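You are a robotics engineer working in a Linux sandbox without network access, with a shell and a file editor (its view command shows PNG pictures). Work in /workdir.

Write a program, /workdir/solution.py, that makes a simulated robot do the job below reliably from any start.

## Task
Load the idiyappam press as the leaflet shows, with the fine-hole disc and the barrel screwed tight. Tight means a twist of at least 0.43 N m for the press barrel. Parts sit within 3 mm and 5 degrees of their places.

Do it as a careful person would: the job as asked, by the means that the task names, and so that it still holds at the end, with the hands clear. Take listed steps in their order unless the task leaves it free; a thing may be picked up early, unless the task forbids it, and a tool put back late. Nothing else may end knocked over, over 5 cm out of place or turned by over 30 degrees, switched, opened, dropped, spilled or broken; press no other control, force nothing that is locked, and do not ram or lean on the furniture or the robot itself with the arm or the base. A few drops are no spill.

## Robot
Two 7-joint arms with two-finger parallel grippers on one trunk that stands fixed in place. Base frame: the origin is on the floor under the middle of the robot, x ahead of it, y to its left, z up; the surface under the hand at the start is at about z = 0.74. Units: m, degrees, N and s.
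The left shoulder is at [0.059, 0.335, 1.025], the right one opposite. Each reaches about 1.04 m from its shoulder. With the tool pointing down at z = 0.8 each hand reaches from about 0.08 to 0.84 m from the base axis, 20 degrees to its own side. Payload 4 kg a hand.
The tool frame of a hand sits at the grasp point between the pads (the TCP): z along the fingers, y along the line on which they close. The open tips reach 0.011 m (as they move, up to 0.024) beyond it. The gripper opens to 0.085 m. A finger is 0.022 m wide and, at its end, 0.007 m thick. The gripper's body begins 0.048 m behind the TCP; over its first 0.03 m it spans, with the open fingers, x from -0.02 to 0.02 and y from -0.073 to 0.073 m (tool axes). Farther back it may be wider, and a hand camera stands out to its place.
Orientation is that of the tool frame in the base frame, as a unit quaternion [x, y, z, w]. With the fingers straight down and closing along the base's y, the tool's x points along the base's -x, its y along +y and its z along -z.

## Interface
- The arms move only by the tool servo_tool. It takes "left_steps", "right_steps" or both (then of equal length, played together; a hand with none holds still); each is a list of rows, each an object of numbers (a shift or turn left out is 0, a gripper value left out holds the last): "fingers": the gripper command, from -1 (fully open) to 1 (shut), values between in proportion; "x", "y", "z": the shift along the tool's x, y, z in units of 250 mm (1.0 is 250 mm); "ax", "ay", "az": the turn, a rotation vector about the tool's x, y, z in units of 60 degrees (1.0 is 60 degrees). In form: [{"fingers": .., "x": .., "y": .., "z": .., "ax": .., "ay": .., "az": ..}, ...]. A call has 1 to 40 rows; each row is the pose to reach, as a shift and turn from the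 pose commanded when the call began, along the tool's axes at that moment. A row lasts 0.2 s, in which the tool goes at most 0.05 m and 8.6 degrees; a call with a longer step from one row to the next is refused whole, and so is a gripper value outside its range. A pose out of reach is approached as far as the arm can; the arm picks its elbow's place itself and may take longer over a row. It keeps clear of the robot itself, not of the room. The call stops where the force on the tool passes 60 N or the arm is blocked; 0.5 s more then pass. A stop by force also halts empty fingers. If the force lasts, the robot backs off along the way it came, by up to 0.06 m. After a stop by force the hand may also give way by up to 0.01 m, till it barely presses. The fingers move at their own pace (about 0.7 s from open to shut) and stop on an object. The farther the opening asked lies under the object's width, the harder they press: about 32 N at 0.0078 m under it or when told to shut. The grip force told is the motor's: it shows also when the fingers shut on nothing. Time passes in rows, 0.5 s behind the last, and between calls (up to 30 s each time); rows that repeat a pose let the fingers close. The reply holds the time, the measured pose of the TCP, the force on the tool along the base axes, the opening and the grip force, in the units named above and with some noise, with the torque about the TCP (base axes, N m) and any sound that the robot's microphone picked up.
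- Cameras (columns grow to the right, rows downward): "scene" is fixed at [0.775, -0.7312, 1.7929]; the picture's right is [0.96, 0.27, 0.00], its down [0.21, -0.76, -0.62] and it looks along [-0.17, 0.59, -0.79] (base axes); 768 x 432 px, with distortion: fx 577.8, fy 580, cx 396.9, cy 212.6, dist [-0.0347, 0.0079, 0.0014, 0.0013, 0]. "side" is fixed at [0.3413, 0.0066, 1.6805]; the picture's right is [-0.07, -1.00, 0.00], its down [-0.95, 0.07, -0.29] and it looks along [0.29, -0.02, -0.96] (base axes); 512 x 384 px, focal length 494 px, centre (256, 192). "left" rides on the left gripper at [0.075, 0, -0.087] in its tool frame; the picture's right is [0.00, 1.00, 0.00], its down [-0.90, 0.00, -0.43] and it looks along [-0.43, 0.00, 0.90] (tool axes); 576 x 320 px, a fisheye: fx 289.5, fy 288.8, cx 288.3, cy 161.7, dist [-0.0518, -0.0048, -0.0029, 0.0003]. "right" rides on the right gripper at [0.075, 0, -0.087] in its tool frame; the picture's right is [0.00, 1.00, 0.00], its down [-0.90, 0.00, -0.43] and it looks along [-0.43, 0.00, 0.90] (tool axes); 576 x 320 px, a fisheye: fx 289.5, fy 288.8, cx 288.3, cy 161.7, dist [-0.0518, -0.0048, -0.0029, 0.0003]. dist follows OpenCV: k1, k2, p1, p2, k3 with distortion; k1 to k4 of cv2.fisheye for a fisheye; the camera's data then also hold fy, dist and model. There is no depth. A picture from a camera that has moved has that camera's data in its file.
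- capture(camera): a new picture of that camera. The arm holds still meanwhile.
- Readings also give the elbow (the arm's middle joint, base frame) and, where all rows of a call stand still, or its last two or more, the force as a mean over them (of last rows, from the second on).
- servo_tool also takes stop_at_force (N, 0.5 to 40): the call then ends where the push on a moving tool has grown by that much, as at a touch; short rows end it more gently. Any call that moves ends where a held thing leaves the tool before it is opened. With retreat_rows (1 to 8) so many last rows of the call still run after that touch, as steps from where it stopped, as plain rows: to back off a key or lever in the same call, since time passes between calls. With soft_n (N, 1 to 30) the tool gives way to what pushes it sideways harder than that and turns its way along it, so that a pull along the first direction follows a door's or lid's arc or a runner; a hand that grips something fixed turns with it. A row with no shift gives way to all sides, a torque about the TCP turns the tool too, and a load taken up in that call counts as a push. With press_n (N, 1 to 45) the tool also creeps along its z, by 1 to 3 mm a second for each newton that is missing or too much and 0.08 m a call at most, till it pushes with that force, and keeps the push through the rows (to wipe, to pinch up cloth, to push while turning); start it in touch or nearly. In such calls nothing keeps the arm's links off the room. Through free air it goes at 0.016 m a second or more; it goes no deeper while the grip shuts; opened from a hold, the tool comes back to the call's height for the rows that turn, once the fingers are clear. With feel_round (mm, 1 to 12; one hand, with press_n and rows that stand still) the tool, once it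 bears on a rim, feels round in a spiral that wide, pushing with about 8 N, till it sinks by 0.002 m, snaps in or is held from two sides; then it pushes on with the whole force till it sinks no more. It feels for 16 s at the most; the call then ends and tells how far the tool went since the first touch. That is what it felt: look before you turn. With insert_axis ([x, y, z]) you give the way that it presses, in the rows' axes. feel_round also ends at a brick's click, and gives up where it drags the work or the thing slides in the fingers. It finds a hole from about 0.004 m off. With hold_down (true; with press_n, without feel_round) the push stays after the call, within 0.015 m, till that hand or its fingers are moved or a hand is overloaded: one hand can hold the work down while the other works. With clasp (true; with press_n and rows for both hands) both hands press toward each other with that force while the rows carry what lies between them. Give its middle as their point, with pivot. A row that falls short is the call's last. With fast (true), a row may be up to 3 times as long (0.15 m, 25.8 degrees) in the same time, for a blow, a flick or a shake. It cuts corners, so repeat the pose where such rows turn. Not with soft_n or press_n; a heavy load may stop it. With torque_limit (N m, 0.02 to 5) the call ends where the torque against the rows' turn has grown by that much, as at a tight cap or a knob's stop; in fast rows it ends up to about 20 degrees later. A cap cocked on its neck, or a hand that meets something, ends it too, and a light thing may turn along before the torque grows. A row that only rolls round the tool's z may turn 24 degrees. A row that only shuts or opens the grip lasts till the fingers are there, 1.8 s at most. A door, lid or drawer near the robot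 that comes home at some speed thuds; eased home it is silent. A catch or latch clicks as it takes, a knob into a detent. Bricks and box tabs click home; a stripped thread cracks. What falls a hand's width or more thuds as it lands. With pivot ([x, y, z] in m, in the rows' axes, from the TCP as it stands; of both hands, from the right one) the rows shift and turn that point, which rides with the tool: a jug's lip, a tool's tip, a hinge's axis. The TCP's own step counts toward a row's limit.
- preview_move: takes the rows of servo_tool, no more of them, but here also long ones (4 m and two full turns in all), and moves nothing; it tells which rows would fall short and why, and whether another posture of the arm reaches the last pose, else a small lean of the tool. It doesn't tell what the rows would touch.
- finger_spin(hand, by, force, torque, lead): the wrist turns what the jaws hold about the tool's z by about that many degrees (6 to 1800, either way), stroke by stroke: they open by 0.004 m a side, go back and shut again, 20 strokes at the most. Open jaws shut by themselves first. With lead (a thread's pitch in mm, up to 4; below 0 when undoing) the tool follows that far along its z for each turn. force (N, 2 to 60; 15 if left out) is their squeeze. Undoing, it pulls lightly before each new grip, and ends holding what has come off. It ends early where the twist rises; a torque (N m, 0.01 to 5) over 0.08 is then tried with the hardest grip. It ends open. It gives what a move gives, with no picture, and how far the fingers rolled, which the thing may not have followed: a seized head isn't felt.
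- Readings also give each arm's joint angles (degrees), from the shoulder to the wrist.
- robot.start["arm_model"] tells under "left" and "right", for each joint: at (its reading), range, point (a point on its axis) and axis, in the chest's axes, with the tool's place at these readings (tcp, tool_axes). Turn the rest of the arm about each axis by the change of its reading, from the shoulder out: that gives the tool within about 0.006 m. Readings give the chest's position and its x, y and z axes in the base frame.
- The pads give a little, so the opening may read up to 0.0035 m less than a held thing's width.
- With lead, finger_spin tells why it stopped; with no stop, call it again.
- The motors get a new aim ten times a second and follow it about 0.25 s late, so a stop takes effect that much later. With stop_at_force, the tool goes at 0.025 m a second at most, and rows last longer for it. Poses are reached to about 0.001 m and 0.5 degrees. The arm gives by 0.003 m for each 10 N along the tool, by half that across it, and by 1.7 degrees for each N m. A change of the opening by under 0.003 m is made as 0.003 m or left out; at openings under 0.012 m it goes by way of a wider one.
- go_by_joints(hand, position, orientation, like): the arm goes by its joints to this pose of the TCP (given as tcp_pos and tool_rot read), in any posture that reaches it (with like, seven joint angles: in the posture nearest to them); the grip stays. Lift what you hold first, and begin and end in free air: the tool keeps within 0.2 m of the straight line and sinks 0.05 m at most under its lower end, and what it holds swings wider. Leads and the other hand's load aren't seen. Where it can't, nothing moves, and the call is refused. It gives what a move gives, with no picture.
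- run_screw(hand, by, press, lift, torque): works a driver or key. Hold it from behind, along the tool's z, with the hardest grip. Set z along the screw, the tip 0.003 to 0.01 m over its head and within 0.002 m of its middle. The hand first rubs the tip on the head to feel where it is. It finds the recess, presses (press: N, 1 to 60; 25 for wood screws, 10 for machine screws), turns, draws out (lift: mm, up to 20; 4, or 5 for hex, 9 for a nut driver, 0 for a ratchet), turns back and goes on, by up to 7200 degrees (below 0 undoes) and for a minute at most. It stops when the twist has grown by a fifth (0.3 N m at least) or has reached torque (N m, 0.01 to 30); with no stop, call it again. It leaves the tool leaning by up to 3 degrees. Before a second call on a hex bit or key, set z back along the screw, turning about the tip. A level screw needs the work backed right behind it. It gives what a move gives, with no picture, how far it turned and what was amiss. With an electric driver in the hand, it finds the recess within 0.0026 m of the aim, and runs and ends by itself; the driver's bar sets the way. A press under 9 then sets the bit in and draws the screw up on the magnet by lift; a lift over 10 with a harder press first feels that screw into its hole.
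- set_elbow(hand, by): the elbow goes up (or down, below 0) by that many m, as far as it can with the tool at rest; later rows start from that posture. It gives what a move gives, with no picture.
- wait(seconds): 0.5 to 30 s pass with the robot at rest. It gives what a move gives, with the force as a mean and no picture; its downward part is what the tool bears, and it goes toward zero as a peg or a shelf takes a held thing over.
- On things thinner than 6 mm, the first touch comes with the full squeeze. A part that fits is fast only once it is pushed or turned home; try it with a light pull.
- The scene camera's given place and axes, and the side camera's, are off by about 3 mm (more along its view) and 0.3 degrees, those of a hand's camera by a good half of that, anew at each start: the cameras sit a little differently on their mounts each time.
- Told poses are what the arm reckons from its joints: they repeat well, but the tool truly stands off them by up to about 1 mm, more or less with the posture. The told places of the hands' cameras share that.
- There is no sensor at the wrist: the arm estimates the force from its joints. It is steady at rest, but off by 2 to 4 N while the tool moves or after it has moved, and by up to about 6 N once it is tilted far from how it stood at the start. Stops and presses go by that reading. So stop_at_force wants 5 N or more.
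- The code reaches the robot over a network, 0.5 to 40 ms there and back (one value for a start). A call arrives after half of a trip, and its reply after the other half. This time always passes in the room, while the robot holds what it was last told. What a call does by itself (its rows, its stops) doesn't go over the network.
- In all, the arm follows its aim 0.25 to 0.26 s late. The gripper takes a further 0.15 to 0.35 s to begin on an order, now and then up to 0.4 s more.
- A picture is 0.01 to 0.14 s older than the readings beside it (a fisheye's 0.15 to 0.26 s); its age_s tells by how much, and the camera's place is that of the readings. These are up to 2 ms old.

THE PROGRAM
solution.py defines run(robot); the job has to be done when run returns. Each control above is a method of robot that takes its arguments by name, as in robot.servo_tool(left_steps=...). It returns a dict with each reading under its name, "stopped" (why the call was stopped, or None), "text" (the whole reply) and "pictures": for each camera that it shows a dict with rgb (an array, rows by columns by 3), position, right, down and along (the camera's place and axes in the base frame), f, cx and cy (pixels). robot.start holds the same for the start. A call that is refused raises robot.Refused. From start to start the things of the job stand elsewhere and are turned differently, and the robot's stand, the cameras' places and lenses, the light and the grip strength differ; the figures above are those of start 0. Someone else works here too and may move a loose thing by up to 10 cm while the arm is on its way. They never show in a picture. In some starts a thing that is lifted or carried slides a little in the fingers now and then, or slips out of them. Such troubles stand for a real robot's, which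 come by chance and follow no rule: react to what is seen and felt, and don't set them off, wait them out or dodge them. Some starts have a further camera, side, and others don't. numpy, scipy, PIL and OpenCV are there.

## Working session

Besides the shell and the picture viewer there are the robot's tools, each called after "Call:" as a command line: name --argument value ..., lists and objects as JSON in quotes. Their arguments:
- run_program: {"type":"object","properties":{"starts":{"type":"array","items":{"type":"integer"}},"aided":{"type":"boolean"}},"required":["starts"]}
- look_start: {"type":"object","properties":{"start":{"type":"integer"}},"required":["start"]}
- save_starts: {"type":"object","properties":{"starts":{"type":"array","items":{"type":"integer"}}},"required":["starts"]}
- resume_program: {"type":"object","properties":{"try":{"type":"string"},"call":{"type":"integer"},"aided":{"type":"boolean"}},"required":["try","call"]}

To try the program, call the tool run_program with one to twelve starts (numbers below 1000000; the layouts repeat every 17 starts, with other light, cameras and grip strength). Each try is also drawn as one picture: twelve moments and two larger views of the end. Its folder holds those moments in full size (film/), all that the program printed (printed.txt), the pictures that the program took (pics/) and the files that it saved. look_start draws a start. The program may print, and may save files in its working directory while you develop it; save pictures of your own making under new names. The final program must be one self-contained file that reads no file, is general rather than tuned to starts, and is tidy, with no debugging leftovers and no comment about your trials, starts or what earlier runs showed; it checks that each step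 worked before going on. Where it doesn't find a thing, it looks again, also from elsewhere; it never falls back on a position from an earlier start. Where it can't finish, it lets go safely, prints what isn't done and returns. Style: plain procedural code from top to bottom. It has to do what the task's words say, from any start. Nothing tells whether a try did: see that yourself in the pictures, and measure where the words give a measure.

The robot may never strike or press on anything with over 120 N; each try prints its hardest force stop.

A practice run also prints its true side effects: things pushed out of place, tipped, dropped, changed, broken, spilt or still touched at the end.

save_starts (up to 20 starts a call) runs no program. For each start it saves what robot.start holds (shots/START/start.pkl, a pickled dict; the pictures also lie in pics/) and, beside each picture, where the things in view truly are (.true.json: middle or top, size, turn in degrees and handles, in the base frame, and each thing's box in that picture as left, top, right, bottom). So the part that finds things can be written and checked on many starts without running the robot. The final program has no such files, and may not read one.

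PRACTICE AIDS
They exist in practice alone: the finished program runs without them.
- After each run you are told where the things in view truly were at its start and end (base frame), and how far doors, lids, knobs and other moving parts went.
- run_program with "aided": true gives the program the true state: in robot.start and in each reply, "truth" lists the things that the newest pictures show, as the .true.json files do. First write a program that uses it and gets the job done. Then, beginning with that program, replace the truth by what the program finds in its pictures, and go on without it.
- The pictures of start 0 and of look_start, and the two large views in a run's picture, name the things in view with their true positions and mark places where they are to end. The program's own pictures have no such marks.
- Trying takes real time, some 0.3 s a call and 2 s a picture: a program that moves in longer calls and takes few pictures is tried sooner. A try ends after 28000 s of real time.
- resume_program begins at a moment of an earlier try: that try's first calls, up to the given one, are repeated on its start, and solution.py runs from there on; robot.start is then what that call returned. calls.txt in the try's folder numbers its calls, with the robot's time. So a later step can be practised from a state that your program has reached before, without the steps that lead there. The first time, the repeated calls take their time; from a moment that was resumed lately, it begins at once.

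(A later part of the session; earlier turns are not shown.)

```bash
cd /workdir; cat dev/src/motion.py; cat dev/build.sh
```

```text
import numpy as np
import cv2
from scipy.spatial.transform import Rotation

DOWN = np.diag([-1.0, 1.0, -1.0])
SHOULDER = {'left': np.array([0.059, 0.335, 1.025]), 'right': np.array([0.059, -0.335, 1.025])}
SIDE = {'left': 1, 'right': -1}
WRIST_TO_TCP = 0.3095
REACH = 0.722
OPEN = 0.085
now = {'aim': {}}


def heading(degrees):
    return np.array([np.cos(np.radians(degrees)), np.sin(np.radians(degrees))])


def bearing(v):
    return np.degrees(np.arctan2(v[1], v[0]))


def nearest(angle, wanted, period=360.0):
    return wanted + (angle - wanted + period / 2) % period - period / 2


def pose_of(xy, z, yaw, lean=(0.0, 0.0)):
    return np.array([xy[0], xy[1], z, yaw, lean[0], lean[1]], float)


def axes_of(pose):
    lean = Rotation.from_rotvec([pose[5], -pose[4], 0.0], degrees=True)
    return (lean * Rotation.from_euler('z', pose[3], degrees=True)).as_matrix() @ DOWN


def reading(hand, name):
    return np.array(now['reply'][hand + '_' + name], float)


def measured(hand):
    axes = Rotation.from_quat(reading(hand, 'tool_rot')).as_matrix()
    out = axes[:2, 2]
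    lean = np.degrees(np.arctan2(np.linalg.norm(out), -axes[2, 2])) * out / (np.linalg.norm(out) + 1e-12)
    flat = axes_of(pose_of((0, 0), 0, 0, lean)) @ DOWN
    yaw = bearing((flat.T @ axes @ DOWN)[:2, 0])
    place = reading(hand, 'tcp_pos')
    return pose_of(place, place[2], nearest(yaw, now['aim'][hand][3]), lean)


def tip_length(gap):
    return np.sqrt(0.057 ** 2 - (gap / 2 - 0.0055) ** 2) - 0.0324


def in_reach(hand, pose, way=None):
    pose = pose.copy()
    out = pose[:2] - SHOULDER[hand][:2]
    way = out / np.linalg.norm(out) if way is None else way * np.sign(way @ out)
    for _ in range(70):
        if np.linalg.norm(pose[:3] - WRIST_TO_TCP * axes_of(pose)[:, 2] - SHOULDER[hand]) < REACH:
            break
        pose[4:] += 0.5 * way
    return pose


def play(hand, poses, gap=None, **options):
    start = now['aim'][hand]
    back = axes_of(start).T
    rows = []
    for pose in poses:
        if np.allclose(pose[4:], start[4:]):
            turn = np.array([0.0, 0.0, start[3] - pose[3]])
        else:
            turn = Rotation.from_matrix(back @ axes_of(pose)).as_rotvec(degrees=True)
        values = np.r_[back @ (pose[:3] - start[:3]) / 0.25, turn / 60]
        rows.append(dict(zip(('x', 'y', 'z', 'ax', 'ay', 'az'), values.tolist())))
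        if gap is not None:
            rows[-1]['fingers'] = float(np.clip(1 - 2 * gap / OPEN, -1, 1))
    now['reply'] = now['robot'].servo_tool(**{hand + '_steps': rows}, **options)
    now['aim'][hand] = poses[-1].copy()
    if now['reply']['stopped']:
        now['aim'][hand] = measured(hand)
    return not now['reply']['stopped']


def glide(hand, goal, speed=0.2, gap=None, spin=40.0, **options):
    start = now['aim'][hand].copy()
    change = goal - start
    if not np.allclose(change[[0, 1, 2, 4, 5]], 0):
        spin = min(spin, 40.0)
    seconds = max(np.linalg.norm(change[:3]) / speed, (abs(change[3]) + np.linalg.norm(change[4:])) / spin)
    count = max(1, int(np.ceil(seconds / 0.2)))
    poses = [start + change * (i + 1) / count for i in range(count)] + [goal]
    most = 40 if np.allclose(change[4:], 0) else 20
    for first in range(0, len(poses), most):
        if not play(hand, poses[first:first + most], gap, **options):
            return False
    return True


def move(hand, goal, speed=0.2, gap=None, **options):
    for _ in range(3):
        if not glide(hand, goal, speed, gap, **options):
            return False
        actual = measured(hand)
        if np.linalg.norm((actual - goal)[:3]) < 0.0016 and np.abs(actual - goal)[3:].max() < 1.2:
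            return True
        now['aim'][hand] = actual
    return np.linalg.norm((actual - goal)[:3]) < 0.004


def shifted(hand, dz=0.0, dyaw=0.0):
    return now['aim'][hand] + [0, 0, dz, dyaw, 0, 0]


def fingers(hand, gap):
    play(hand, [now['aim'][hand]] * 3, gap)
    return float(reading(hand, 'finger_gap'))


def rest(seconds=0.5):
    now['reply'] = now['robot'].wait(seconds=seconds)


def snap(hand):
    return now['robot'].capture(camera=hand)['pictures'][hand]


def take_posture(hand, pose):
    like = [-13.0, 31.0, -49.0, 82.0, 23.0, 79.0, 143.0]
    now['reply'] = now['robot'].go_by_joints(
        hand=hand, position=pose[:3].tolist(), like=like,
        orientation=Rotation.from_matrix(axes_of(pose)).as_quat().tolist())
    now['aim'][hand] = pose.copy()
    now['aim'][hand] = measured(hand)
#!/bin/bash
cd /workdir/dev/src; cat motion.py vision.py job.py hooks2.py $@ > /workdir/solution.py; python -m pyflakes /workdir/solution.py 2>/dev/null | head; python -c "exec(open('/workdir/solution.py').read())"
```

```bash
cd /workdir; cat dev/src/vision.py
```

```text
TABLE = 0.74
UP = np.array([0.0, 0.0, 1.0])
SHAPE = {
    'ring': dict(height=0.022, top=(0.0283, 0.0108), side=0.0284, foot=(0.0283, -0.0096), bore=0.0254),
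    'disc': dict(height=0.002, top=(0.0246, 0.001), side=0.0245, foot=(0.0242, -0.001)),
    'barrel': dict(height=0.095, top=(0.0256, 0.0475), side=0.025, foot=(0.0252, -0.045), bore=0.0225, handle=0.034),
    'dough': dict(height=0.052, top=(0.0178, 0.024), side=0.0182, foot=(0.0178, -0.022)),
    'plunger': dict(height=0.102, top=(0.0214, 0.051), side=0.0207, foot=(0.0205, -0.0503), handle=0.0399),
}
SHAPE['press'] = dict(SHAPE['barrel'], foot=(0.0283, -0.054))
HIDDEN, SHARP, FAINT = 0, 1, 2
GOLD, WHITE, LIGHT, CLEAR = 0, 1, 2, 3


def unit(v):
    return v / (np.linalg.norm(v, axis=-1, keepdims=True) + 1e-12)


def turned(yaw):
    return Rotation.from_rotvec(np.multiply.outer(yaw, UP), degrees=True).as_matrix()


def circle(radius, z, count):
    angle = np.arange(count) * 2 * np.pi / count
    return np.stack([radius * np.cos(angle), radius * np.sin(angle), z + 0 * angle], -1)


def project(picture, points):
    x, y, z = np.moveaxis((points - picture['position']) @ picture['axes'], -1, 0)
    radius = np.hypot(x, y) + 1e-12
    angle = np.arctan2(radius, z)
    scale = angle * np.polyval(np.r_[picture['dist'][::-1], 1.0], angle ** 2) / radius
    return picture['f'] * x * scale + picture['cx'] - 0.5, picture['fy'] * y * scale + picture['cy'] - 0.5


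def colours_at(picture, points):
    u, v = (w.reshape(-1, w.shape[-1]).astype(np.float32) for w in project(picture, points))
    rows = [cv2.remap(picture['colours'], u[i:i + 30000], v[i:i + 30000], cv2.INTER_LINEAR,
                      borderMode=cv2.BORDER_REPLICATE) for i in range(0, len(u), 30000)]
    return np.concatenate(rows).reshape(points.shape[:-1] + (4,))


def prepare(picture, table_colour, tool, gap):
    log = np.log(cv2.GaussianBlur(picture['rgb'] * (128 / table_colour), (0, 0), 0.7) + 15)
    red, green, blue = np.moveaxis(log, -1, 0)
    clear = np.zeros(red.shape, np.uint8)
    cv2.circle(clear, (int(picture['cx']), int(picture['cy'])), 280, 1, -1)
    clear[:2] = clear[-2:] = 0
    tip = tip_length(gap)
    for side in (-1, 1):
        for x, y, z in (((-0.011, 0.011), (0.0, 0.009), (-0.05, 0.0)), ((-0.018, 0.018), (0.002, 0.04), (-0.09, -0.047))):
            box = np.array([[a, side * (gap / 2 + b), tip + c] for a in x for b in y for c in z])
            corners = np.stack(project(picture, tool[:3] + box @ axes_of(tool).T), -1)
            cv2.fillConvexPoly(clear, cv2.convexHull(corners.round().astype(np.int32)), 0)
    white = 2 * (red + blue) - 4 * green - 2 * np.maximum(np.abs(red - blue) - 0.2, 0)
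    picture['colours'] = np.dstack([red - blue, np.maximum(white, -0.5), log.mean(-1), clear]).astype(np.float32)
    return picture


def end_edge(radius, z, side, eye):
    radial = circle(1.0, 0.0, 48)
    faces_seen = (eye @ radial.T > radius) * 1 + (side * (eye[..., 2:] - z) > 0)
    return [radius * radial + z * UP, np.cross(UP, radial), radial + side * UP, faces_seen]


def side_edges(radius, low, high, eye, count, kind):
    distance = np.hypot(eye[..., :1], eye[..., 1:2])
    spread = np.arccos(np.minimum(1, radius / distance)) * np.repeat([-1, 1], count)
    angle = np.arctan2(eye[..., 1:2], eye[..., :1]) + spread
    radial = np.stack([np.cos(angle), np.sin(angle), 0 * angle], -1)
    heights = np.tile(np.linspace(low, high, count + 2)[1:-1], 2)
    return [radius * radial + heights[:, None] * UP, UP, radial, np.where(spread != 0, kind, HIDDEN)]


def outline(part, centre, axes, eye, handles=True):
    shape = SHAPE[part]
    local_eye = np.einsum('...j,...jk->...k', eye - centre, axes)
    mirror = 'handle' in shape
    top, foot = end_edge(*shape['top'], 1, local_eye), end_edge(*shape['foot'], -1, local_eye)
    if mirror:
        top[3] = np.minimum(top[3], SHARP)
    if part == 'plunger':
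        foot[3] = np.where(foot[3], FAINT, HIDDEN)
    edges = [top, foot, side_edges(shape['side'], shape['foot'][1], shape['top'][1], local_eye,
                                   int(shape['height'] / 0.0061), FAINT if mirror else SHARP)]
    if 'bore' in shape:
        edges.append(end_edge(shape['bore'], shape['top'][1], 1, local_eye)[:3] + [np.full(48, FAINT)])
    if mirror and handles:
        for side in (-1, 1):
            frame, root = np.array([[0.0, side, 0], [0, 0, 1], [side, 0, 0]]), shape['handle'] * UP
            points, tangent, outward, kind = side_edges(0.0059, 0.04, 0.069, (local_eye - root) @ frame.T, 10, SHARP)
            edges.append([points @ frame + root, tangent @ frame, outward @ frame, kind])
    sizes = [local_eye.shape[:-1] + edge[3].shape[-1:] for edge in edges]
    points, tangent, outward = (np.concatenate([np.broadcast_to(edge[i], size + (3,)) for edge, size in zip(edges, sizes)], -2)
                                @ np.swapaxes(axes, -1, -2) for i in range(3))
    kind = np.concatenate([np.broadcast_to(edge[3], size) for edge, size in zip(edges, sizes)], -1)
    points = points + centre[..., None, :]
    across = unit(np.cross(tangent, points - eye))
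    across *= np.sign(np.sum(across * outward, -1, keepdims=True))
    return points, across, kind, np.linalg.norm(points - eye, axis=-1)


def tint(part):
    return WHITE if part == 'dough' else GOLD


def match(pictures, part, centres, axes, handles=True):
    total, seen = 0.0, 0.0
    for picture in pictures:
        points, across, kind, distance = outline(part, centres, axes, picture['position'], handles)
        step = across * np.maximum(2.2 * distance / picture['f'], 0.0025 if part == 'dough' else 0.001)[..., None]
        inside, outside = colours_at(picture, points - step), colours_at(picture, points + step)
        share = (kind == SHARP) * (outside[..., CLEAR] > 0.5) / np.sum(kind == SHARP, -1, keepdims=True)
        contrast = np.clip((inside - outside)[..., tint(part)] / 0.4, -0.5, 1)
        total = total + np.sum(share * contrast, -1) * face_fits(picture, part, centres, axes)
        seen = seen + np.sum(share, -1)
    return total / np.maximum(seen, min(1.5, 0.7 * len(pictures)))


def face_fits(picture, part, centres, axes):
    if 'handle' not in SHAPE[part] or np.min(axes[..., 2, 2]) < 0.7:
        return 1.0
    radius, z = SHAPE[part]['top']
    middle, rim = (np.median(colours_at(picture, centres[..., None, :] + circle(r, z, 12) @ np.swapaxes(axes, -1, -2))[..., LIGHT], -1)
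                   for r in (0.4 * radius, 0.94 * radius))
    hollow = np.clip((rim - middle - 0.1) / 0.3, 0, 1)
    return 1 - 0.4 * (hollow if part == 'plunger' else 1 - hollow)


def fine_holes(picture, centre, axes):
    points = np.array([circle(radius, 0.001, 120) for radius in np.linspace(0.008, 0.017, 19)])
    values = colours_at(picture, centre + points @ axes.T)
    dots = cv2.morphologyEx(values[..., LIGHT].copy(), cv2.MORPH_BLACKHAT, np.ones((9, 13), np.uint8)) * values[..., CLEAR]
    distance = np.linalg.norm(centre - picture['position'])
    return np.sort(dots.reshape(19, 8, 15).max((0, 2)))[2] * (distance / 0.2) ** 2


def search(pictures, part, stances, around, reach, step=0.003):
    offsets = np.stack(np.meshgrid(*[np.arange(-reach, reach, step)] * 2), -1).reshape(-1, 2)
    places = around[:2] + offsets[np.linalg.norm(offsets, axis=1) < reach]
    places = places[(places[:, 0] > 0.3) & (places[:, 0] < 0.88)]
    radius, top = SHAPE[part]['top']
    spins = turned(np.arange(0, 180, 3) if 'handle' in SHAPE[part] else np.zeros(1))
    found = []
    for z, axes in stances:
        grid = np.c_[places, np.full(len(places), z)]
        rim = grid[:, None] + circle(0.9 * radius, top - 0.001, 12) @ axes.T
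        likely = np.zeros(len(grid), bool)
        for picture in pictures:
            values = colours_at(picture, rim)
            likely |= np.sum((values[..., tint(part)] > 0.3) & (values[..., CLEAR] > 0.5), 1) >= 7
        grid = grid[likely]
        score = match(pictures, part, grid, axes, handles=False) if len(grid) else np.zeros(1)
        for _ in range(6):
            if score.max() < 0.3:
                break
            centre = grid[score.argmax()]
            score[np.linalg.norm(grid - centre, axis=1) < 0.012] = 0
            scores = match(pictures, part, np.tile(centre, (len(spins), 1)), axes @ spins)
            found.append((scores.max(), centre, axes @ spins[scores.argmax()]))
    return sorted(found, key=lambda item: -item[0])


def slack(shift, turn=(0, 0, 0), frame=np.eye(3)):
    return np.kron(np.eye(2), frame) * np.r_[shift, turn]


def fit(pictures, part, centre, axes, freedom, widths=(5, 4, 3, 2, 1.5, 1.2, 1.2)):
    offsets = np.arange(-12, 12.1, 0.5)
    places = (offsets[1:] + offsets[:-1]) / 2
    start_centre, start_axes, amounts = centre, axes, np.zeros(6)
    for width in np.maximum(widths, 4 if part == 'dough' else 0):
        stiffness, pull = np.eye(6), -amounts
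        for picture in pictures:
            points, across, kind, distance = outline(part, centre, axes, picture['position'])
            pixel = distance[:, None] / picture['f']
            values = colours_at(picture, points[:, None] + (across * pixel)[:, None] * offsets[:, None])
            steps = 2 * (values[:, :-1] - values[:, 1:])
            colour = np.where(kind[:, None] == SHARP, np.maximum(steps[..., tint(part)], 0), 0.5 * steps[..., tint(part)])
            near = (colour ** 2 + 0.5 * steps[..., LIGHT] ** 2) * np.exp(-0.5 * (places / width) ** 2)
            found = near @ places / (near.sum(1) + 1e-9)
            weight = near.max(1) / (near.max(1) + 0.08 ** 2) / (1 + (2 * found / width) ** 2)
            weight *= np.choose(kind, [0, 1, 0.5]) * values[:, len(offsets) // 2, CLEAR]
            lever = np.hstack([across, np.radians(np.cross(points - centre, across))]) / pixel @ freedom
            stiffness = stiffness + (lever.T * weight) @ lever
            pull = pull + (lever.T * weight) @ found
        amounts = amounts + np.linalg.solve(stiffness, pull)
        centre = start_centre + freedom[:3] @ amounts
        axes = Rotation.from_rotvec(freedom[3:] @ amounts, degrees=True).as_matrix() @ start_axes
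    return centre, axes
```

```bash
cd /workdir; cat dev/src/job.py
```

```text
# ---------------------------------------------------------------- finding the parts

STANDING = np.eye(3)
FLOORS = {'ring': (TABLE,), 'disc': (0.756, 0.742), 'barrel': (0.743,), 'dough': (0.743,), 'plunger': (0.743,), 'press': (0.747,)}
SURVEY = ((0.50, 0.12, 1.00), (0.63, 0.22, 1.04), (0.55, 0.28, 1.08), (0.60, 0.12, 1.10))
SEEN = 0.68


def look(hand):
    picture = dict(now['robot'].capture(camera=hand)['pictures'][hand])
    tool = measured(hand)
    picture['axes'] = np.array([picture['right'], picture['down'], picture['along']], float).T
    picture['position'] = picture['position'] + axes_of(tool) @ now['mount'][hand]
    if hand not in now['table colour']:
        strip = np.stack(np.meshgrid(np.linspace(0.42, 0.47, 8), np.linspace(-0.1, 0.2, 30) * SIDE[hand], [TABLE]), -1)
        u, v = (w.round().astype(int).ravel() for w in project(picture, strip))
        height, width = picture['rgb'].shape[:2]
        now['table colour'][hand] = np.median(picture['rgb'][v.clip(0, height - 1), u.clip(0, width - 1)], 0)
    return prepare(picture, now['table colour'][hand], tool, float(reading(hand, 'finger_gap')))


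def standing(part):
    return [(floor + SHAPE[part]['height'] / 2, STANDING) for floor in FLOORS[part]]


def recognise(pictures, part, reach, stances=None, rise=0.003):
    """Update the part's place from the pictures; tell whether it was seen within reach of its last place."""
    last_centre, last_axes = now['place'][part]
    twist = 5 if 'handle' in SHAPE[part] else 0
    best = None
    for _, centre, axes in search(pictures, part, stances or [(last_centre[2], last_axes)], last_centre, reach)[:6]:
        centre, axes = fit(pictures, part, centre, axes, slack((0.01, 0.01, rise), (0, 0, twist)))
        score = match(pictures, part, centre, axes)
        if score < SEEN:
            continue
        if part == 'disc':
            if any(np.linalg.norm((centre - spare)[:2]) < 0.015 for spare in now['spares']) and reach > 0.05:
                continue
            score = np.mean([fine_holes(picture, centre, axes) for picture in pictures])
            if score < 0.17 and reach < 0.05:
                continue
        if best is None or score > best[0]:
            best = score, centre, axes
    if best:
        now['place'][part] = best[1:]
        now['pictures'] = pictures
    return best is not None


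def survey():
    middle = np.array([0.6, 0.0, TABLE])
    pictures, missing = [], ['ring', 'disc', 'barrel', 'dough', 'plunger']
    for x, y, z in SURVEY:
        for hand in SIDE:
            move(hand, pose_of((x, y * SIDE[hand]), z, 0), gap=OPEN)
            pictures.append(look(hand))
        if len(pictures) < 4:
            continue
        for part in list(missing):
            now['place'][part] = middle, STANDING
            if recognise(pictures[-4:], part, 0.45, standing(part)[:1]):
                missing.remove(part)
        if not missing:
            break
    if missing:
        raise RuntimeError('not found: ' + ', '.join(missing))
    disc = now['place']['disc'][0]
    now['spares'] = [centre for score, centre, _ in search(pictures[-4:], 'disc', standing('disc')[:1], disc, 0.25)
                     if score > 0.85 and np.linalg.norm(centre - disc) > 0.03]
    return pictures[:2]


def hunt(hand, part):
    """Look round the part's last place from several sides."""
    last = now['place'][part][0]
    pictures = []
    for dx, dy, z, reach in ((0.02, 0.0, 0.97, 0), (-0.02, 0.06, 1.0, 0.14), (0.04, -0.06, 1.02, 0.2),
                             (-0.08, 0.0, 1.05, 0.3), (0.0, 0.12, 1.08, 0.4), (0.0, -0.12, 1.08, 0.4)):
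        xy = np.clip(last[0] + dx, 0.45, 0.66), last[1] + dy
        travel(hand, pose_of(xy, z, 10 * SIDE[hand]))
        pictures = pictures[-1:] + [look(hand)]
        if reach and recognise(pictures, part, reach, standing(part)):
            return
    raise RuntimeError(f'the {part} is not to be found')


def view(hand, part, yaw, gap=None, aside=0.0):
    """Take a picture from where the camera looks nearly straight down on the part."""
    centre = now['place'][part][0]
    z = max(0.885, centre[2] + SHAPE[part]['height'] / 2 + 0.05)
    travel(hand, pose_of(centre[:2] + 0.035 * heading(yaw) + aside * heading(yaw + 90), z, yaw), gap)
    return look(hand)


def find(hand, part, yaw=None, gap=None):
    for _ in range(4):
        picture = view(hand, part, grasp_pose(hand, part)[3] if yaw is None else yaw, gap)
        if recognise([picture], part, 0.015):
            return picture
        hunt(hand, part)
    raise RuntimeError(f'the {part} cannot be made out')


def calibrate(hand, yaws):
    """Work out how the hand's camera sits on its mount from views of the ring out of opposite directions."""
    for _ in range(3):
        find(hand, 'ring', yaws[0], OPEN)
        centre = now['place']['ring'][0] * [1, 1, 0] + (TABLE + 0.011) * UP
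        rows, places = [], []
        for yaw, aside in ((yaws[0], 0.06), (yaws[0], -0.06), (yaws[1], 0.06), (yaws[1], -0.06)):
            travel(hand, pose_of(centre[:2] + 0.03 * heading(yaw) + aside * heading(yaw + 90), 0.83, yaw), height=0.83)
            picture = look(hand)
            seen = fit([picture], 'ring', centre, STANDING, slack((0.01, 0.01, 0)), (8, 6, 4, 3, 2, 1.5, 1.2, 1.2))[0]
            sight = seen - picture['position']
            onto_table = np.eye(3)[:2] - np.outer(sight[:2] / sight[2], UP)
            rows.append(np.hstack([np.eye(2), -onto_table @ axes_of(measured(hand))]))
            places.append(seen[:2])
        solution = np.linalg.lstsq(np.vstack(rows), np.concatenate(places), rcond=None)[0]
        misfit = np.abs(np.vstack(rows) @ solution - np.concatenate(places)).max()
        note('calibrate', hand, solution, misfit)
        if misfit < 0.001:
            now['mount'][hand] = now['mount'][hand] + solution[2:]
            now['place']['ring'] = np.r_[solution[:2], centre[2]], STANDING
            return
    raise RuntimeError(f'the {hand} camera cannot be checked')


# ---------------------------------------------------------------- keeping clear of things

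GRIP = {
    'ring': dict(depth=-0.0015, open=OPEN, shut=0.0, width=0.058, yaw=30, hand=None),
    'disc': dict(depth=-0.0165, open=0.070, shut=0.044, width=0.049, yaw=80, hand='left'),
    'barrel': dict(depth=0.017, open=0.080, shut=0.0, width=0.050, yaw=60, hand='left'),
    'dough': dict(depth=-0.001, open=0.045, shut=None, width=0.034, yaw=30, hand='right'),
    'plunger': dict(depth=0.017, open=0.075, shut=0.0, width=0.042, yaw=60, hand='right'),
}
HANDLE_OFFSET = 32
YAW_RANGE = 290
CARRY_HEIGHT = 0.764


def surface(part, centre, axes):
    shape = SHAPE[part]
    heights = np.linspace(-0.5, 0.5, 2 + int(shape['height'] / 0.02)) * shape['height']
    points = [circle(shape['side'], z, 16) for z in heights]
    if 'handle' in shape:
        points += [circle(0.006, x, 4)[:, ::-1] + shape['handle'] * UP for x in np.linspace(-0.075, 0.075, 16)]
    return centre + np.vstack(points) @ axes.T


def obstacles(*left_out):
    clouds = [surface(part, *place) for part, place in now['place'].items() if part not in left_out]
    return np.vstack(clouds + [surface('disc', spare, STANDING) for spare in now['spares']] + [np.zeros((1, 3))])


def room(pose, gap, points, held=None):
    """Least distance of the points from the hand coming down to this pose, and from the part that it carries."""
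    x, y, z = ((points - pose[:3]) @ axes_of(pose)).T
    y, tip = np.abs(y), tip_length(gap)
    boxes = ((0.0, 0.011, gap / 2 + 0.012, tip), (0.0, 0.02, gap / 2 + 0.033, tip - 0.042),
             (0.0, 0.022, 0.064 + gap / 9, -0.048), (0.03, 0.07, 0.04, -0.065))
    least = min(np.linalg.norm(np.maximum([np.abs(x - middle) - half_x, y - half_y, z - end], 0), axis=0).min()
                for middle, half_x, half_y, end in boxes)
    if held:
        offset, frame = now['held']
        x, y, z = ((points - pose[:3] - axes_of(pose) @ offset) @ axes_of(pose) @ frame).T
        least = min(least, np.hypot(x, y).min() - SHAPE[held]['side'])
        if 'handle' in SHAPE[held]:
            beyond = [np.abs(x) - 0.075, np.abs(y) - 0.006, SHAPE[held]['handle'] - 0.03 - z]
            least = min(least, np.linalg.norm(np.maximum(beyond, 0), axis=0).min())
    return least


def grasp_pose(hand, part, near_yaw=None):
    centre, axes = now['place'][part]
    grip = GRIP[part]
    wanted = grip['yaw'] * SIDE[hand] if near_yaw is None else near_yaw
    if 'handle' in SHAPE[part]:
        yaws = bearing(axes[:2, 0]) + np.add.outer(np.arange(-540, 541, 180), [-HANDLE_OFFSET, HANDLE_OFFSET]).ravel()
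    else:
        yaws = wanted + np.arange(-180, 181, 10)
    poses = [in_reach(hand, pose_of(centre, centre[2] + SHAPE[part]['height'] / 2 - grip['depth'], yaw))
             for yaw in yaws if 0 <= yaw * SIDE[hand] <= YAW_RANGE]
    points = obstacles(part)
    weight = 0.00005 if near_yaw is None else 0.0002
    return max(poses, key=lambda pose: min(room(pose, grip['open'], points), 0.018) - weight * abs(pose[3] - wanted))


def travel(hand, goal, gap=None, height=0.885):
    """Go up, across and down to the goal."""
    start = now['aim'][hand]
    if 'plunger' in now['loaded']:
        height = max(height, 0.95)
    if start[2] < height - 0.002:
        move(hand, in_reach(hand, pose_of(start, height, start[3])))
    if abs(goal[3] - start[3]) > 60 and not np.any(now['aim'][hand][4:].round()):
        glide(hand, shifted(hand, dyaw=goal[3] - now['aim'][hand][3]), spin=110)
    if goal[2] < height:
        glide(hand, in_reach(hand, pose_of(goal, height, goal[3])), gap=gap)
    move(hand, in_reach(hand, goal), gap=gap)


def park(hand):
    travel(hand, pose_of((0.42, 0.32 * SIDE[hand]), 0.98, 30 * SIDE[hand]))


def hand_for(part):
    y = now['place'][part][0][1]
    hand = GRIP[part]['hand']
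    if hand is None or y * SIDE[hand] < -0.12:
        hand = 'left' if y > 0 else 'right'
    other = 'right' if hand == 'left' else 'left'
    if now['aim'][other][1] * SIDE[other] < 0.31 or now['aim'][other][0] > 0.43:
        park(other)
    return hand


# ---------------------------------------------------------------- picking and carrying

def set_dough_gap(hand):
    """Set the fingers a little under the dough's width, so that they slide on to it without squeezing."""
    wanted = order = GRIP['dough']['width']
    for _ in range(10):
        fingers(hand, wanted + 0.011)
        gap = fingers(hand, order)
        if abs(gap - wanted) < 0.00045 and abs(fingers(hand, gap + 0.001) - gap) < 0.0003:
            return True
        order += np.clip(0.6 * (wanted - gap), -0.001, 0.001)
    return False


def close_on(hand, part, pose):
    grip = GRIP[part]
    if part == 'dough':
        if not set_dough_gap(hand):
            return False
        glide(hand, pose, 0.012, stop_at_force=7)
        return measured(hand)[2] < pose[2] + 0.011
    if not move(hand, pose, stop_at_force=8):
        return False
    return abs(fingers(hand, grip['shut']) - grip['width']) < 0.003


def pick(hand, part):
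    grip = GRIP[part]
    for _ in range(5):
        above = find(hand, part, gap=grip['open'])
        pose = grasp_pose(hand, part)
        top = now['place'][part][0][2] + SHAPE[part]['height'] / 2
        hover = in_reach(hand, pose_of(pose, top + 0.033, pose[3]))
        travel(hand, hover, grip['open'])
        if not recognise([above, look(hand)], part, 0.008):
            continue
        pose = grasp_pose(hand, part, pose[3])
        note('grasp', part, pose)
        move(hand, in_reach(hand, pose_of(pose, top + 0.03, pose[3])))
        if close_on(hand, part, pose):
            centre, axes = now['place'][part]
            tool = measured(hand)
            offset, frame = axes_of(tool).T @ (centre - tool[:3]), axes_of(tool).T @ axes
            frame = Rotation.from_rotvec([np.arctan2(frame[1, 2], -frame[2, 2]), 0, 0]).inv().as_matrix() @ frame
            now['grip'] = now['held'] = offset * [1, 0, 1], frame
            if still_held(hand, part):
                return
        release(hand, grip['open'])
    raise RuntimeError(f'the {part} cannot be picked up')


def still_held(hand, part):
    """Measure how the part now sits in the fingers; tell whether it can be carried on."""
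    picture, tool = look(hand), measured(hand)
    frame = axes_of(tool)
    offset, turn = now['grip']
    long = SHAPE[part]['height'] > 0.05
    trials = [(slide, tip, twist) for slide in np.arange(0, 0.04 if long else 0.005, 0.002)
              for tip in (np.arange(-30, 31, 3) if long else [0])
              for twist in ((-8, -4, 0, 4, 8) if 'handle' in SHAPE[part] else [0])]
    slides, tips, twists = np.array(trials, float).T
    tipped = Rotation.from_rotvec(np.outer(tips, [0, 1, 0]), degrees=True).as_matrix()
    centres = tool[:3] + (tipped @ (offset + np.outer(slides, UP))[..., None])[..., 0] @ frame.T
    all_axes = frame @ tipped @ turn @ turned(twists)
    best = np.argmax(match([picture], part, centres, all_axes) - 2 * slides - 0.004 * (abs(tips) + abs(twists)))
    give = (0.5, 2, 3) if 'handle' in SHAPE[part] else (0.3, 1, 0)
    centre, axes = fit([picture], part, centres[best], all_axes[best], slack((0.002, 0.002, 0.002), give, frame), (3, 2, 1.5, 1.2, 1.2, 1.2))
    score = match([picture], part, centre, axes)
    note('held', part, centre, axes, score)
    now['pictures'] = [picture]
    if score < 0.55 or reading(hand, 'finger_gap') < GRIP[part]['width'] - 0.003:
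        now['held'] = None
        return False
    now['held'] = frame.T @ (centre - tool[:3]), frame.T @ axes
    now['place'][part] = centre, axes
    return now['held'][0][2] - offset[2] < 0.011 and now['held'][1][:, 2] @ turn[:, 2] > np.cos(np.radians(9))


def foot_of(part):
    centre, axes = now['place'][part]
    return centre - axes[:, 2] * SHAPE[part]['height'] / 2


def holding_pose(hand, part, xy, z, yaw):
    """The hand's pose that sets the held part upright with its foot at this place."""
    offset, frame = now['held']
    axis = axes_of(pose_of(xy, z, yaw)) @ frame[:, 2]
    lean = np.degrees(np.arctan2(axis[:2], axis[2]))
    pose = pose_of(xy, z, yaw, lean if np.linalg.norm(lean) > 0.7 else (0, 0))
    pose[:3] -= axes_of(pose) @ (offset - frame[:, 2] * SHAPE[part]['height'] / 2)
    return in_reach(hand, pose)


def route(hand, part, xy, z, yaw):
    """Waypoints (x, y, yaw) for the foot of the held part that lead round the other things."""
    start, goal = np.r_[foot_of(part)[:2], now['aim'][hand][3]], np.r_[xy, yaw]
    points, step = obstacles(part), 0.03 if SHAPE[part]['height'] > 0.05 else 0.06
    below = holding_pose(hand, part, xy, z, yaw)[2]
    shifts = sorted(((dx, dy) for dx in np.arange(-5, 6) * 0.03 for dy in np.arange(-5, 6) * 0.03), key=np.linalg.norm)
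    best = None
    for shift in shifts:
        via = (start + goal) / 2 + np.r_[shift, 0]
        lengths = np.linalg.norm((via - start)[:2]), np.linalg.norm((goal - via)[:2])
        if not 0.38 < via[0] < 0.76 or (best and sum(lengths) > best[0]):
            continue
        paths = [np.vstack([np.linspace(a, b, 1 + max(1, int(np.ceil(length / size))))[1:]
                            for a, b, length in ((start, via, lengths[0]), (via, goal, lengths[1]))]) for size in (0.01, step)]
        cramp = sum(max(0, 0.015 - room(pose_of(p, below, p[2]), GRIP[part]['width'], points, part)) for p in paths[0])
        if best is None or sum(lengths) + 10 * cramp < best[0]:
            best = sum(lengths) + 10 * cramp, paths[1]
    return best[1] if best else [goal]


def shift_held(hand, part, xy, z, yaw, speed=0.08):
    for _ in range(3):
        arrived = move(hand, holding_pose(hand, part, xy, z, yaw), speed)
        if not still_held(hand, part):
            return False
        if arrived:
            return True
    return False


def carry(hand, part, xy, yaw):
    """Carry the part low over the table, looking at it on the way."""
    z = CARRY_HEIGHT + (0.004 if part == 'disc' else 0)
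    if foot_of(part)[2] < z + 0.03:
        if not shift_held(hand, part, foot_of(part)[:2], z, now['aim'][hand][3], 0.04):
            return False
    else:
        z = foot_of(part)[2]
    return all(shift_held(hand, part, point[:2], z, point[2]) for point in route(hand, part, xy, z, yaw))


def lower(hand, part, xy, z, speed=0.01):
    """Lower the held part until it touches or its foot is at z; give the height that the foot has come to."""
    goal = holding_pose(hand, part, xy, z, now['aim'][hand][3])
    for _ in range(2):
        before = reading(hand, 'contact_force')[2]
        if glide(hand, goal, speed, stop_at_force=5) or reading(hand, 'contact_force')[2] > before + 3:
            break
    return z + measured(hand)[2] - goal[2]


def release(hand, gap, rise=0.045):
    fingers(hand, gap)
    now['held'] = None
    move(hand, in_reach(hand, shifted(hand, rise)), 0.06)


def put_down(hand, part):
    """After a slip: stand the part down where it is, if the fingers still have it."""
    if now['held']:
        foot = foot_of(part)
        move(hand, holding_pose(hand, part, foot[:2], foot[2] + 0.002, now['aim'][hand][3]), 0.03)
        z = lower(hand, part, foot[:2], TABLE - 0.002, 0.02)
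        now['place'][part] = np.r_[foot[:2], z + SHAPE[part]['height'] / 2], turned(bearing(now['place'][part][1][:2, 0]))
    else:
        now['place'][part] = np.r_[now['aim'][hand][:2], standing(part)[-1][0]], turned(bearing(now['place'][part][1][:2, 0]))
    release(hand, GRIP[part]['width'] + 0.016)


def bring_over(hand, part, target):
    """Bring the held part's foot just over the target's mouth."""
    for _ in range(3):
        centre, axes = now['place'][target]
        mouth = centre[2] + SHAPE[target]['height'] / 2 + (0.011 if part == 'disc' else 0.008)
        yaw = yaw_over(hand, part, target)
        beside = centre[:2] + (0.105 if target == 'press' else 0.085) * heading(yaw)
        if not (carry(hand, part, beside, yaw) and shift_held(hand, part, beside, mouth, yaw)):
            return False
        held = now['held']
        if not shift_held(hand, part, centre[:2] + 0.055 * heading(yaw), mouth, yaw):
            return False
        if recognise(now['pictures'], target, 0.012, rise=0.0):
            note('target', target)
            return move(hand, holding_pose(hand, part, now['place'][target][0], mouth, yaw_over(hand, part, target)), 0.05)
        hunt(hand, target)
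        if not still_held(hand, part):
            return False
    return False


def yaw_over(hand, part, target):
    if part != 'plunger':
        return GRIP[part]['yaw'] * SIDE[hand]
    own = bearing((DOWN @ now['held'][1])[:2, 0])
    return nearest(bearing(now['place'][target][1][:2, 0]) - own, 90 * SIDE[hand], 180)


# ---------------------------------------------------------------- the steps of the leaflet

def choose_spot(pictures):
    """A bare piece of the table that both hands reach well."""
    def bare(xy):
        ground = np.r_[xy, 0] + np.vstack([circle(radius, TABLE, 24) for radius in (0.02, 0.04, 0.06, 0.08)])
        values = np.array([colours_at(picture, ground) for picture in pictures])
        other = (np.abs(values[..., GOLD]) > 0.25) | (np.abs(values[..., WHITE]) > 0.35)
        return -np.mean(np.any(other & (values[..., CLEAR] > 0.5), 0)) - 2 * abs(xy[1])
    return max((np.array([0.45, y]) for y in np.linspace(-0.04, 0.04, 9)), key=bare)


def set_ring(spot):
    for _ in range(6):
        hand = hand_for('ring')
        pick(hand, 'ring')
        if carry(hand, 'ring', spot, now['aim'][hand][3]):
            lower(hand, 'ring', spot, TABLE - 0.003)
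            now['place']['ring'] = np.r_[spot, TABLE + 0.011], STANDING
            release(hand, OPEN)
        else:
            put_down(hand, 'ring')
        find(hand, 'ring', now['aim'][hand][3])
        if np.linalg.norm(now['place']['ring'][0][:2] - spot) < 0.012:
            return
    raise RuntimeError('the ring is not at the work place')


def disc_in_ring(hand):
    picture = find(hand, 'ring', GRIP['disc']['yaw'] * SIDE[hand])
    seat = now['place']['ring'][0] * [1, 1, 0] + (TABLE + 0.005) * UP
    covered = np.median(colours_at(picture, seat + circle(0.01, 0, 24))[..., GOLD]) > 0.4
    note('disc in ring', covered, fine_holes(picture, seat, STANDING))
    return covered and fine_holes(picture, seat, STANDING) > 0.15


def load_disc():
    for _ in range(7):
        hand = hand_for('disc')
        pick(hand, 'disc')
        if bring_over(hand, 'disc', 'ring'):
            lower(hand, 'disc', now['place']['ring'][0], TABLE + 0.02, 0.005)
            glide(hand, shifted(hand, 0.001))
            release(hand, 0.056, 0.02)
        else:
            put_down(hand, 'disc')
        if np.linalg.norm((now['aim'][hand][:2] - now['place']['ring'][0][:2])) < 0.06 and disc_in_ring(hand):
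            del now['place']['disc']
            return
    raise RuntimeError('the disc is not in the ring')


def set_barrel():
    for _ in range(7):
        hand = hand_for('barrel')
        pick(hand, 'barrel')
        if insert(hand, 'barrel', 'ring', TABLE + 0.006, TABLE + 0.016):
            centre = np.r_[now['place']['ring'][0][:2], TABLE + 0.0595]
            now['place']['press'] = centre, turned(bearing((axes_of(now['aim'][hand]) @ now['held'][1])[:2, 0]))
            del now['place']['barrel'], now['place']['ring']
            release(hand, 0.07)
            return
        put_down(hand, 'barrel')
    raise RuntimeError('the barrel is not in the ring')


def insert(hand, part, target, deepest, deep_enough):
    """Lower the held part into the target; where it lands on the rim, measure again and try a little aside."""
    for attempt in range(4):
        if not bring_over(hand, part, target):
            return False
        above = now['aim'][hand].copy()
        for aside in [np.zeros(3)] + list(circle(0.0015, 0, 6) * (1 + attempt / 2)):
            xy = now['place'][target][0][:2] + aside[:2]
            move(hand, above + np.r_[aside, 0, 0, 0], 0.03)
            z = lower(hand, part, xy, deepest)
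            note('lowered', part, z)
            if z < deep_enough:
                return True
            move(hand, pose_of(now['aim'][hand], above[2], above[3], above[4:]), 0.03)
            if not attempt:
                break
    return False


def regrip_barrel(near_yaw, depth):
    for _ in range(3):
        yaw = nearest(bearing(now['place']['press'][1][:2, 0]) - HANDLE_OFFSET, near_yaw, 180)
        travel('left', pose_of(now['place']['press'][0], 0.88, yaw), 0.07, height=0.88)
        if not recognise([look('left')], 'press', 0.015, rise=0.0):
            hunt('left', 'press')
            continue
        note('target', 'press')
        centre, axes = now['place']['press']
        yaw = nearest(bearing(axes[:2, 0]) - HANDLE_OFFSET, yaw, 180)
        move('left', pose_of(centre, 0.87, yaw))
        if move('left', pose_of(centre, centre[2] + 0.0475 - depth, yaw), stop_at_force=10):
            if abs(fingers('left', 0) - GRIP['barrel']['width']) < 0.003:
                return
        release('left', 0.07)
    raise RuntimeError('the barrel cannot be gripped for screwing')


def let_go_of_barrel(z):
    fingers('left', 0.066)
    tool = now['aim']['left'] = measured('left')
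    now['place']['press'] = np.r_[tool[:2], z], turned(tool[3] + HANDLE_OFFSET)
    move('left', pose_of(tool, 0.88, tool[3]), 0.1)


def run_down(most):
    """Turn the barrel down its thread, pressing so that the table holds the ring, until it sinks no more."""
    heights = []
    for _ in range(most):
        regrip_barrel(200, 0.026)
        start = now['aim']['left'][3]
        glide('left', shifted('left', dyaw=90 - start), spin=60, press_n=20)
        height = measured('left')[2]
        let_go_of_barrel(np.clip(height - 0.017, TABLE + 0.0535, TABLE + 0.06))
        note('stroke', start, height)
        if start > 240:
            heights.append(height)
        if len(heights) > 2 and heights[-2] - heights[-1] < 0.0004 and height < 0.813:
            return


def tighten():
    """Hold the ring with the right hand and turn the barrel with the left; give the twist reached."""
    regrip_barrel(200, 0.019)
    glide('left', shifted('left', dyaw=265 - now['aim']['left'][3]))
    ring, way = measured('left')[:2], heading(80)
    approach = [pose_of((0.44, -0.2), 0.93, -100), pose_of(ring - 0.09 * way, 0.80, -100, 65 * way),
                pose_of(ring - 0.05 * way, 0.763, -100, 65 * way)]
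    travel('right', approach[0], OPEN)
    move('right', approach[1])
    move('right', approach[2], 0.05)
    twist = 0.0
    if move('right', pose_of(ring - 0.005 * way, 0.762, -100, 65 * way), stop_at_force=10) and fingers('right', 0) > 0.054:
        rest(1.0)
        base = reading('left', 'moment')[2], reading('right', 'moment')[2]
        for _ in range(15):
            play('left', [shifted('left', dyaw=-2.0)] * 3)
            twist = max(twist, min(reading('left', 'moment')[2] - base[0], base[1] - reading('right', 'moment')[2]))
            note('twist', twist)
            if twist > 0.75:
                break
        glide('left', shifted('left', dyaw=2.5 * twist))
    let_go_of_barrel(TABLE + 0.0535)
    move('left', shifted('left', 0.04))
    fingers('right', OPEN)
    for pose, speed in zip(approach[::-1], (0.05, 0.1, 0.0)):
        if speed:
            move('right', pose, speed)
    park('left')
    move('right', approach[0])
    return twist


def screw_barrel():
    hand_for_screwing = 'left'
    if now['aim']['right'][1] > -0.31:
        park('right')
    for strokes in (10, 3, 3):
        run_down(strokes)
        if tighten() > 0.6:
            return
        park('right')
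    raise RuntimeError('the barrel is not tight')


def load_dough():
    for _ in range(7):
        hand = hand_for('dough')
        pick(hand, 'dough')
        if insert(hand, 'dough', 'press', TABLE + 0.0735 + 0.0, TABLE + 0.09):
            release(hand, 0.044)
            del now['place']['dough']
            return
        put_down(hand, 'dough')
    raise RuntimeError('the dough is not in the barrel')


def load_plunger():
    for _ in range(7):
        hand = hand_for('plunger')
        pick(hand, 'plunger')
        if insert(hand, 'plunger', 'press', TABLE + 0.0595, TABLE + 0.07):
            now['place']['plunger'] = np.r_[now['place']['press'][0][:2], TABLE + 0.109], now['place']['press'][1]
            now['loaded'].append('plunger')
            release(hand, 0.06, 0.06)
            find(hand, 'plunger', now['aim'][hand][3])
            note('target', 'plunger')
            return hand
        put_down(hand, 'plunger')
    raise RuntimeError('the plunger is not in the barrel')


def job():
    for hand in SIDE:
        take_posture(hand, pose_of((0.52, 0.17 * SIDE[hand]), 1.0, 0))
    set_ring(choose_spot(survey()))
    park('left')
    calibrate('right', (-210, -30))
    park('right')
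    calibrate('left', (260, 80))
    load_disc()
    set_barrel()
    screw_barrel()
    load_dough()
    park(load_plunger())


def run(robot):
    now.update(robot=robot, reply=robot.start, place={}, spares=[], loaded=[], held=None, mount={hand: np.zeros(3) for hand in SIDE})
    now['table colour'] = {}
    try:
        job()
    except RuntimeError as reason:
        print('Not done:', reason)
```

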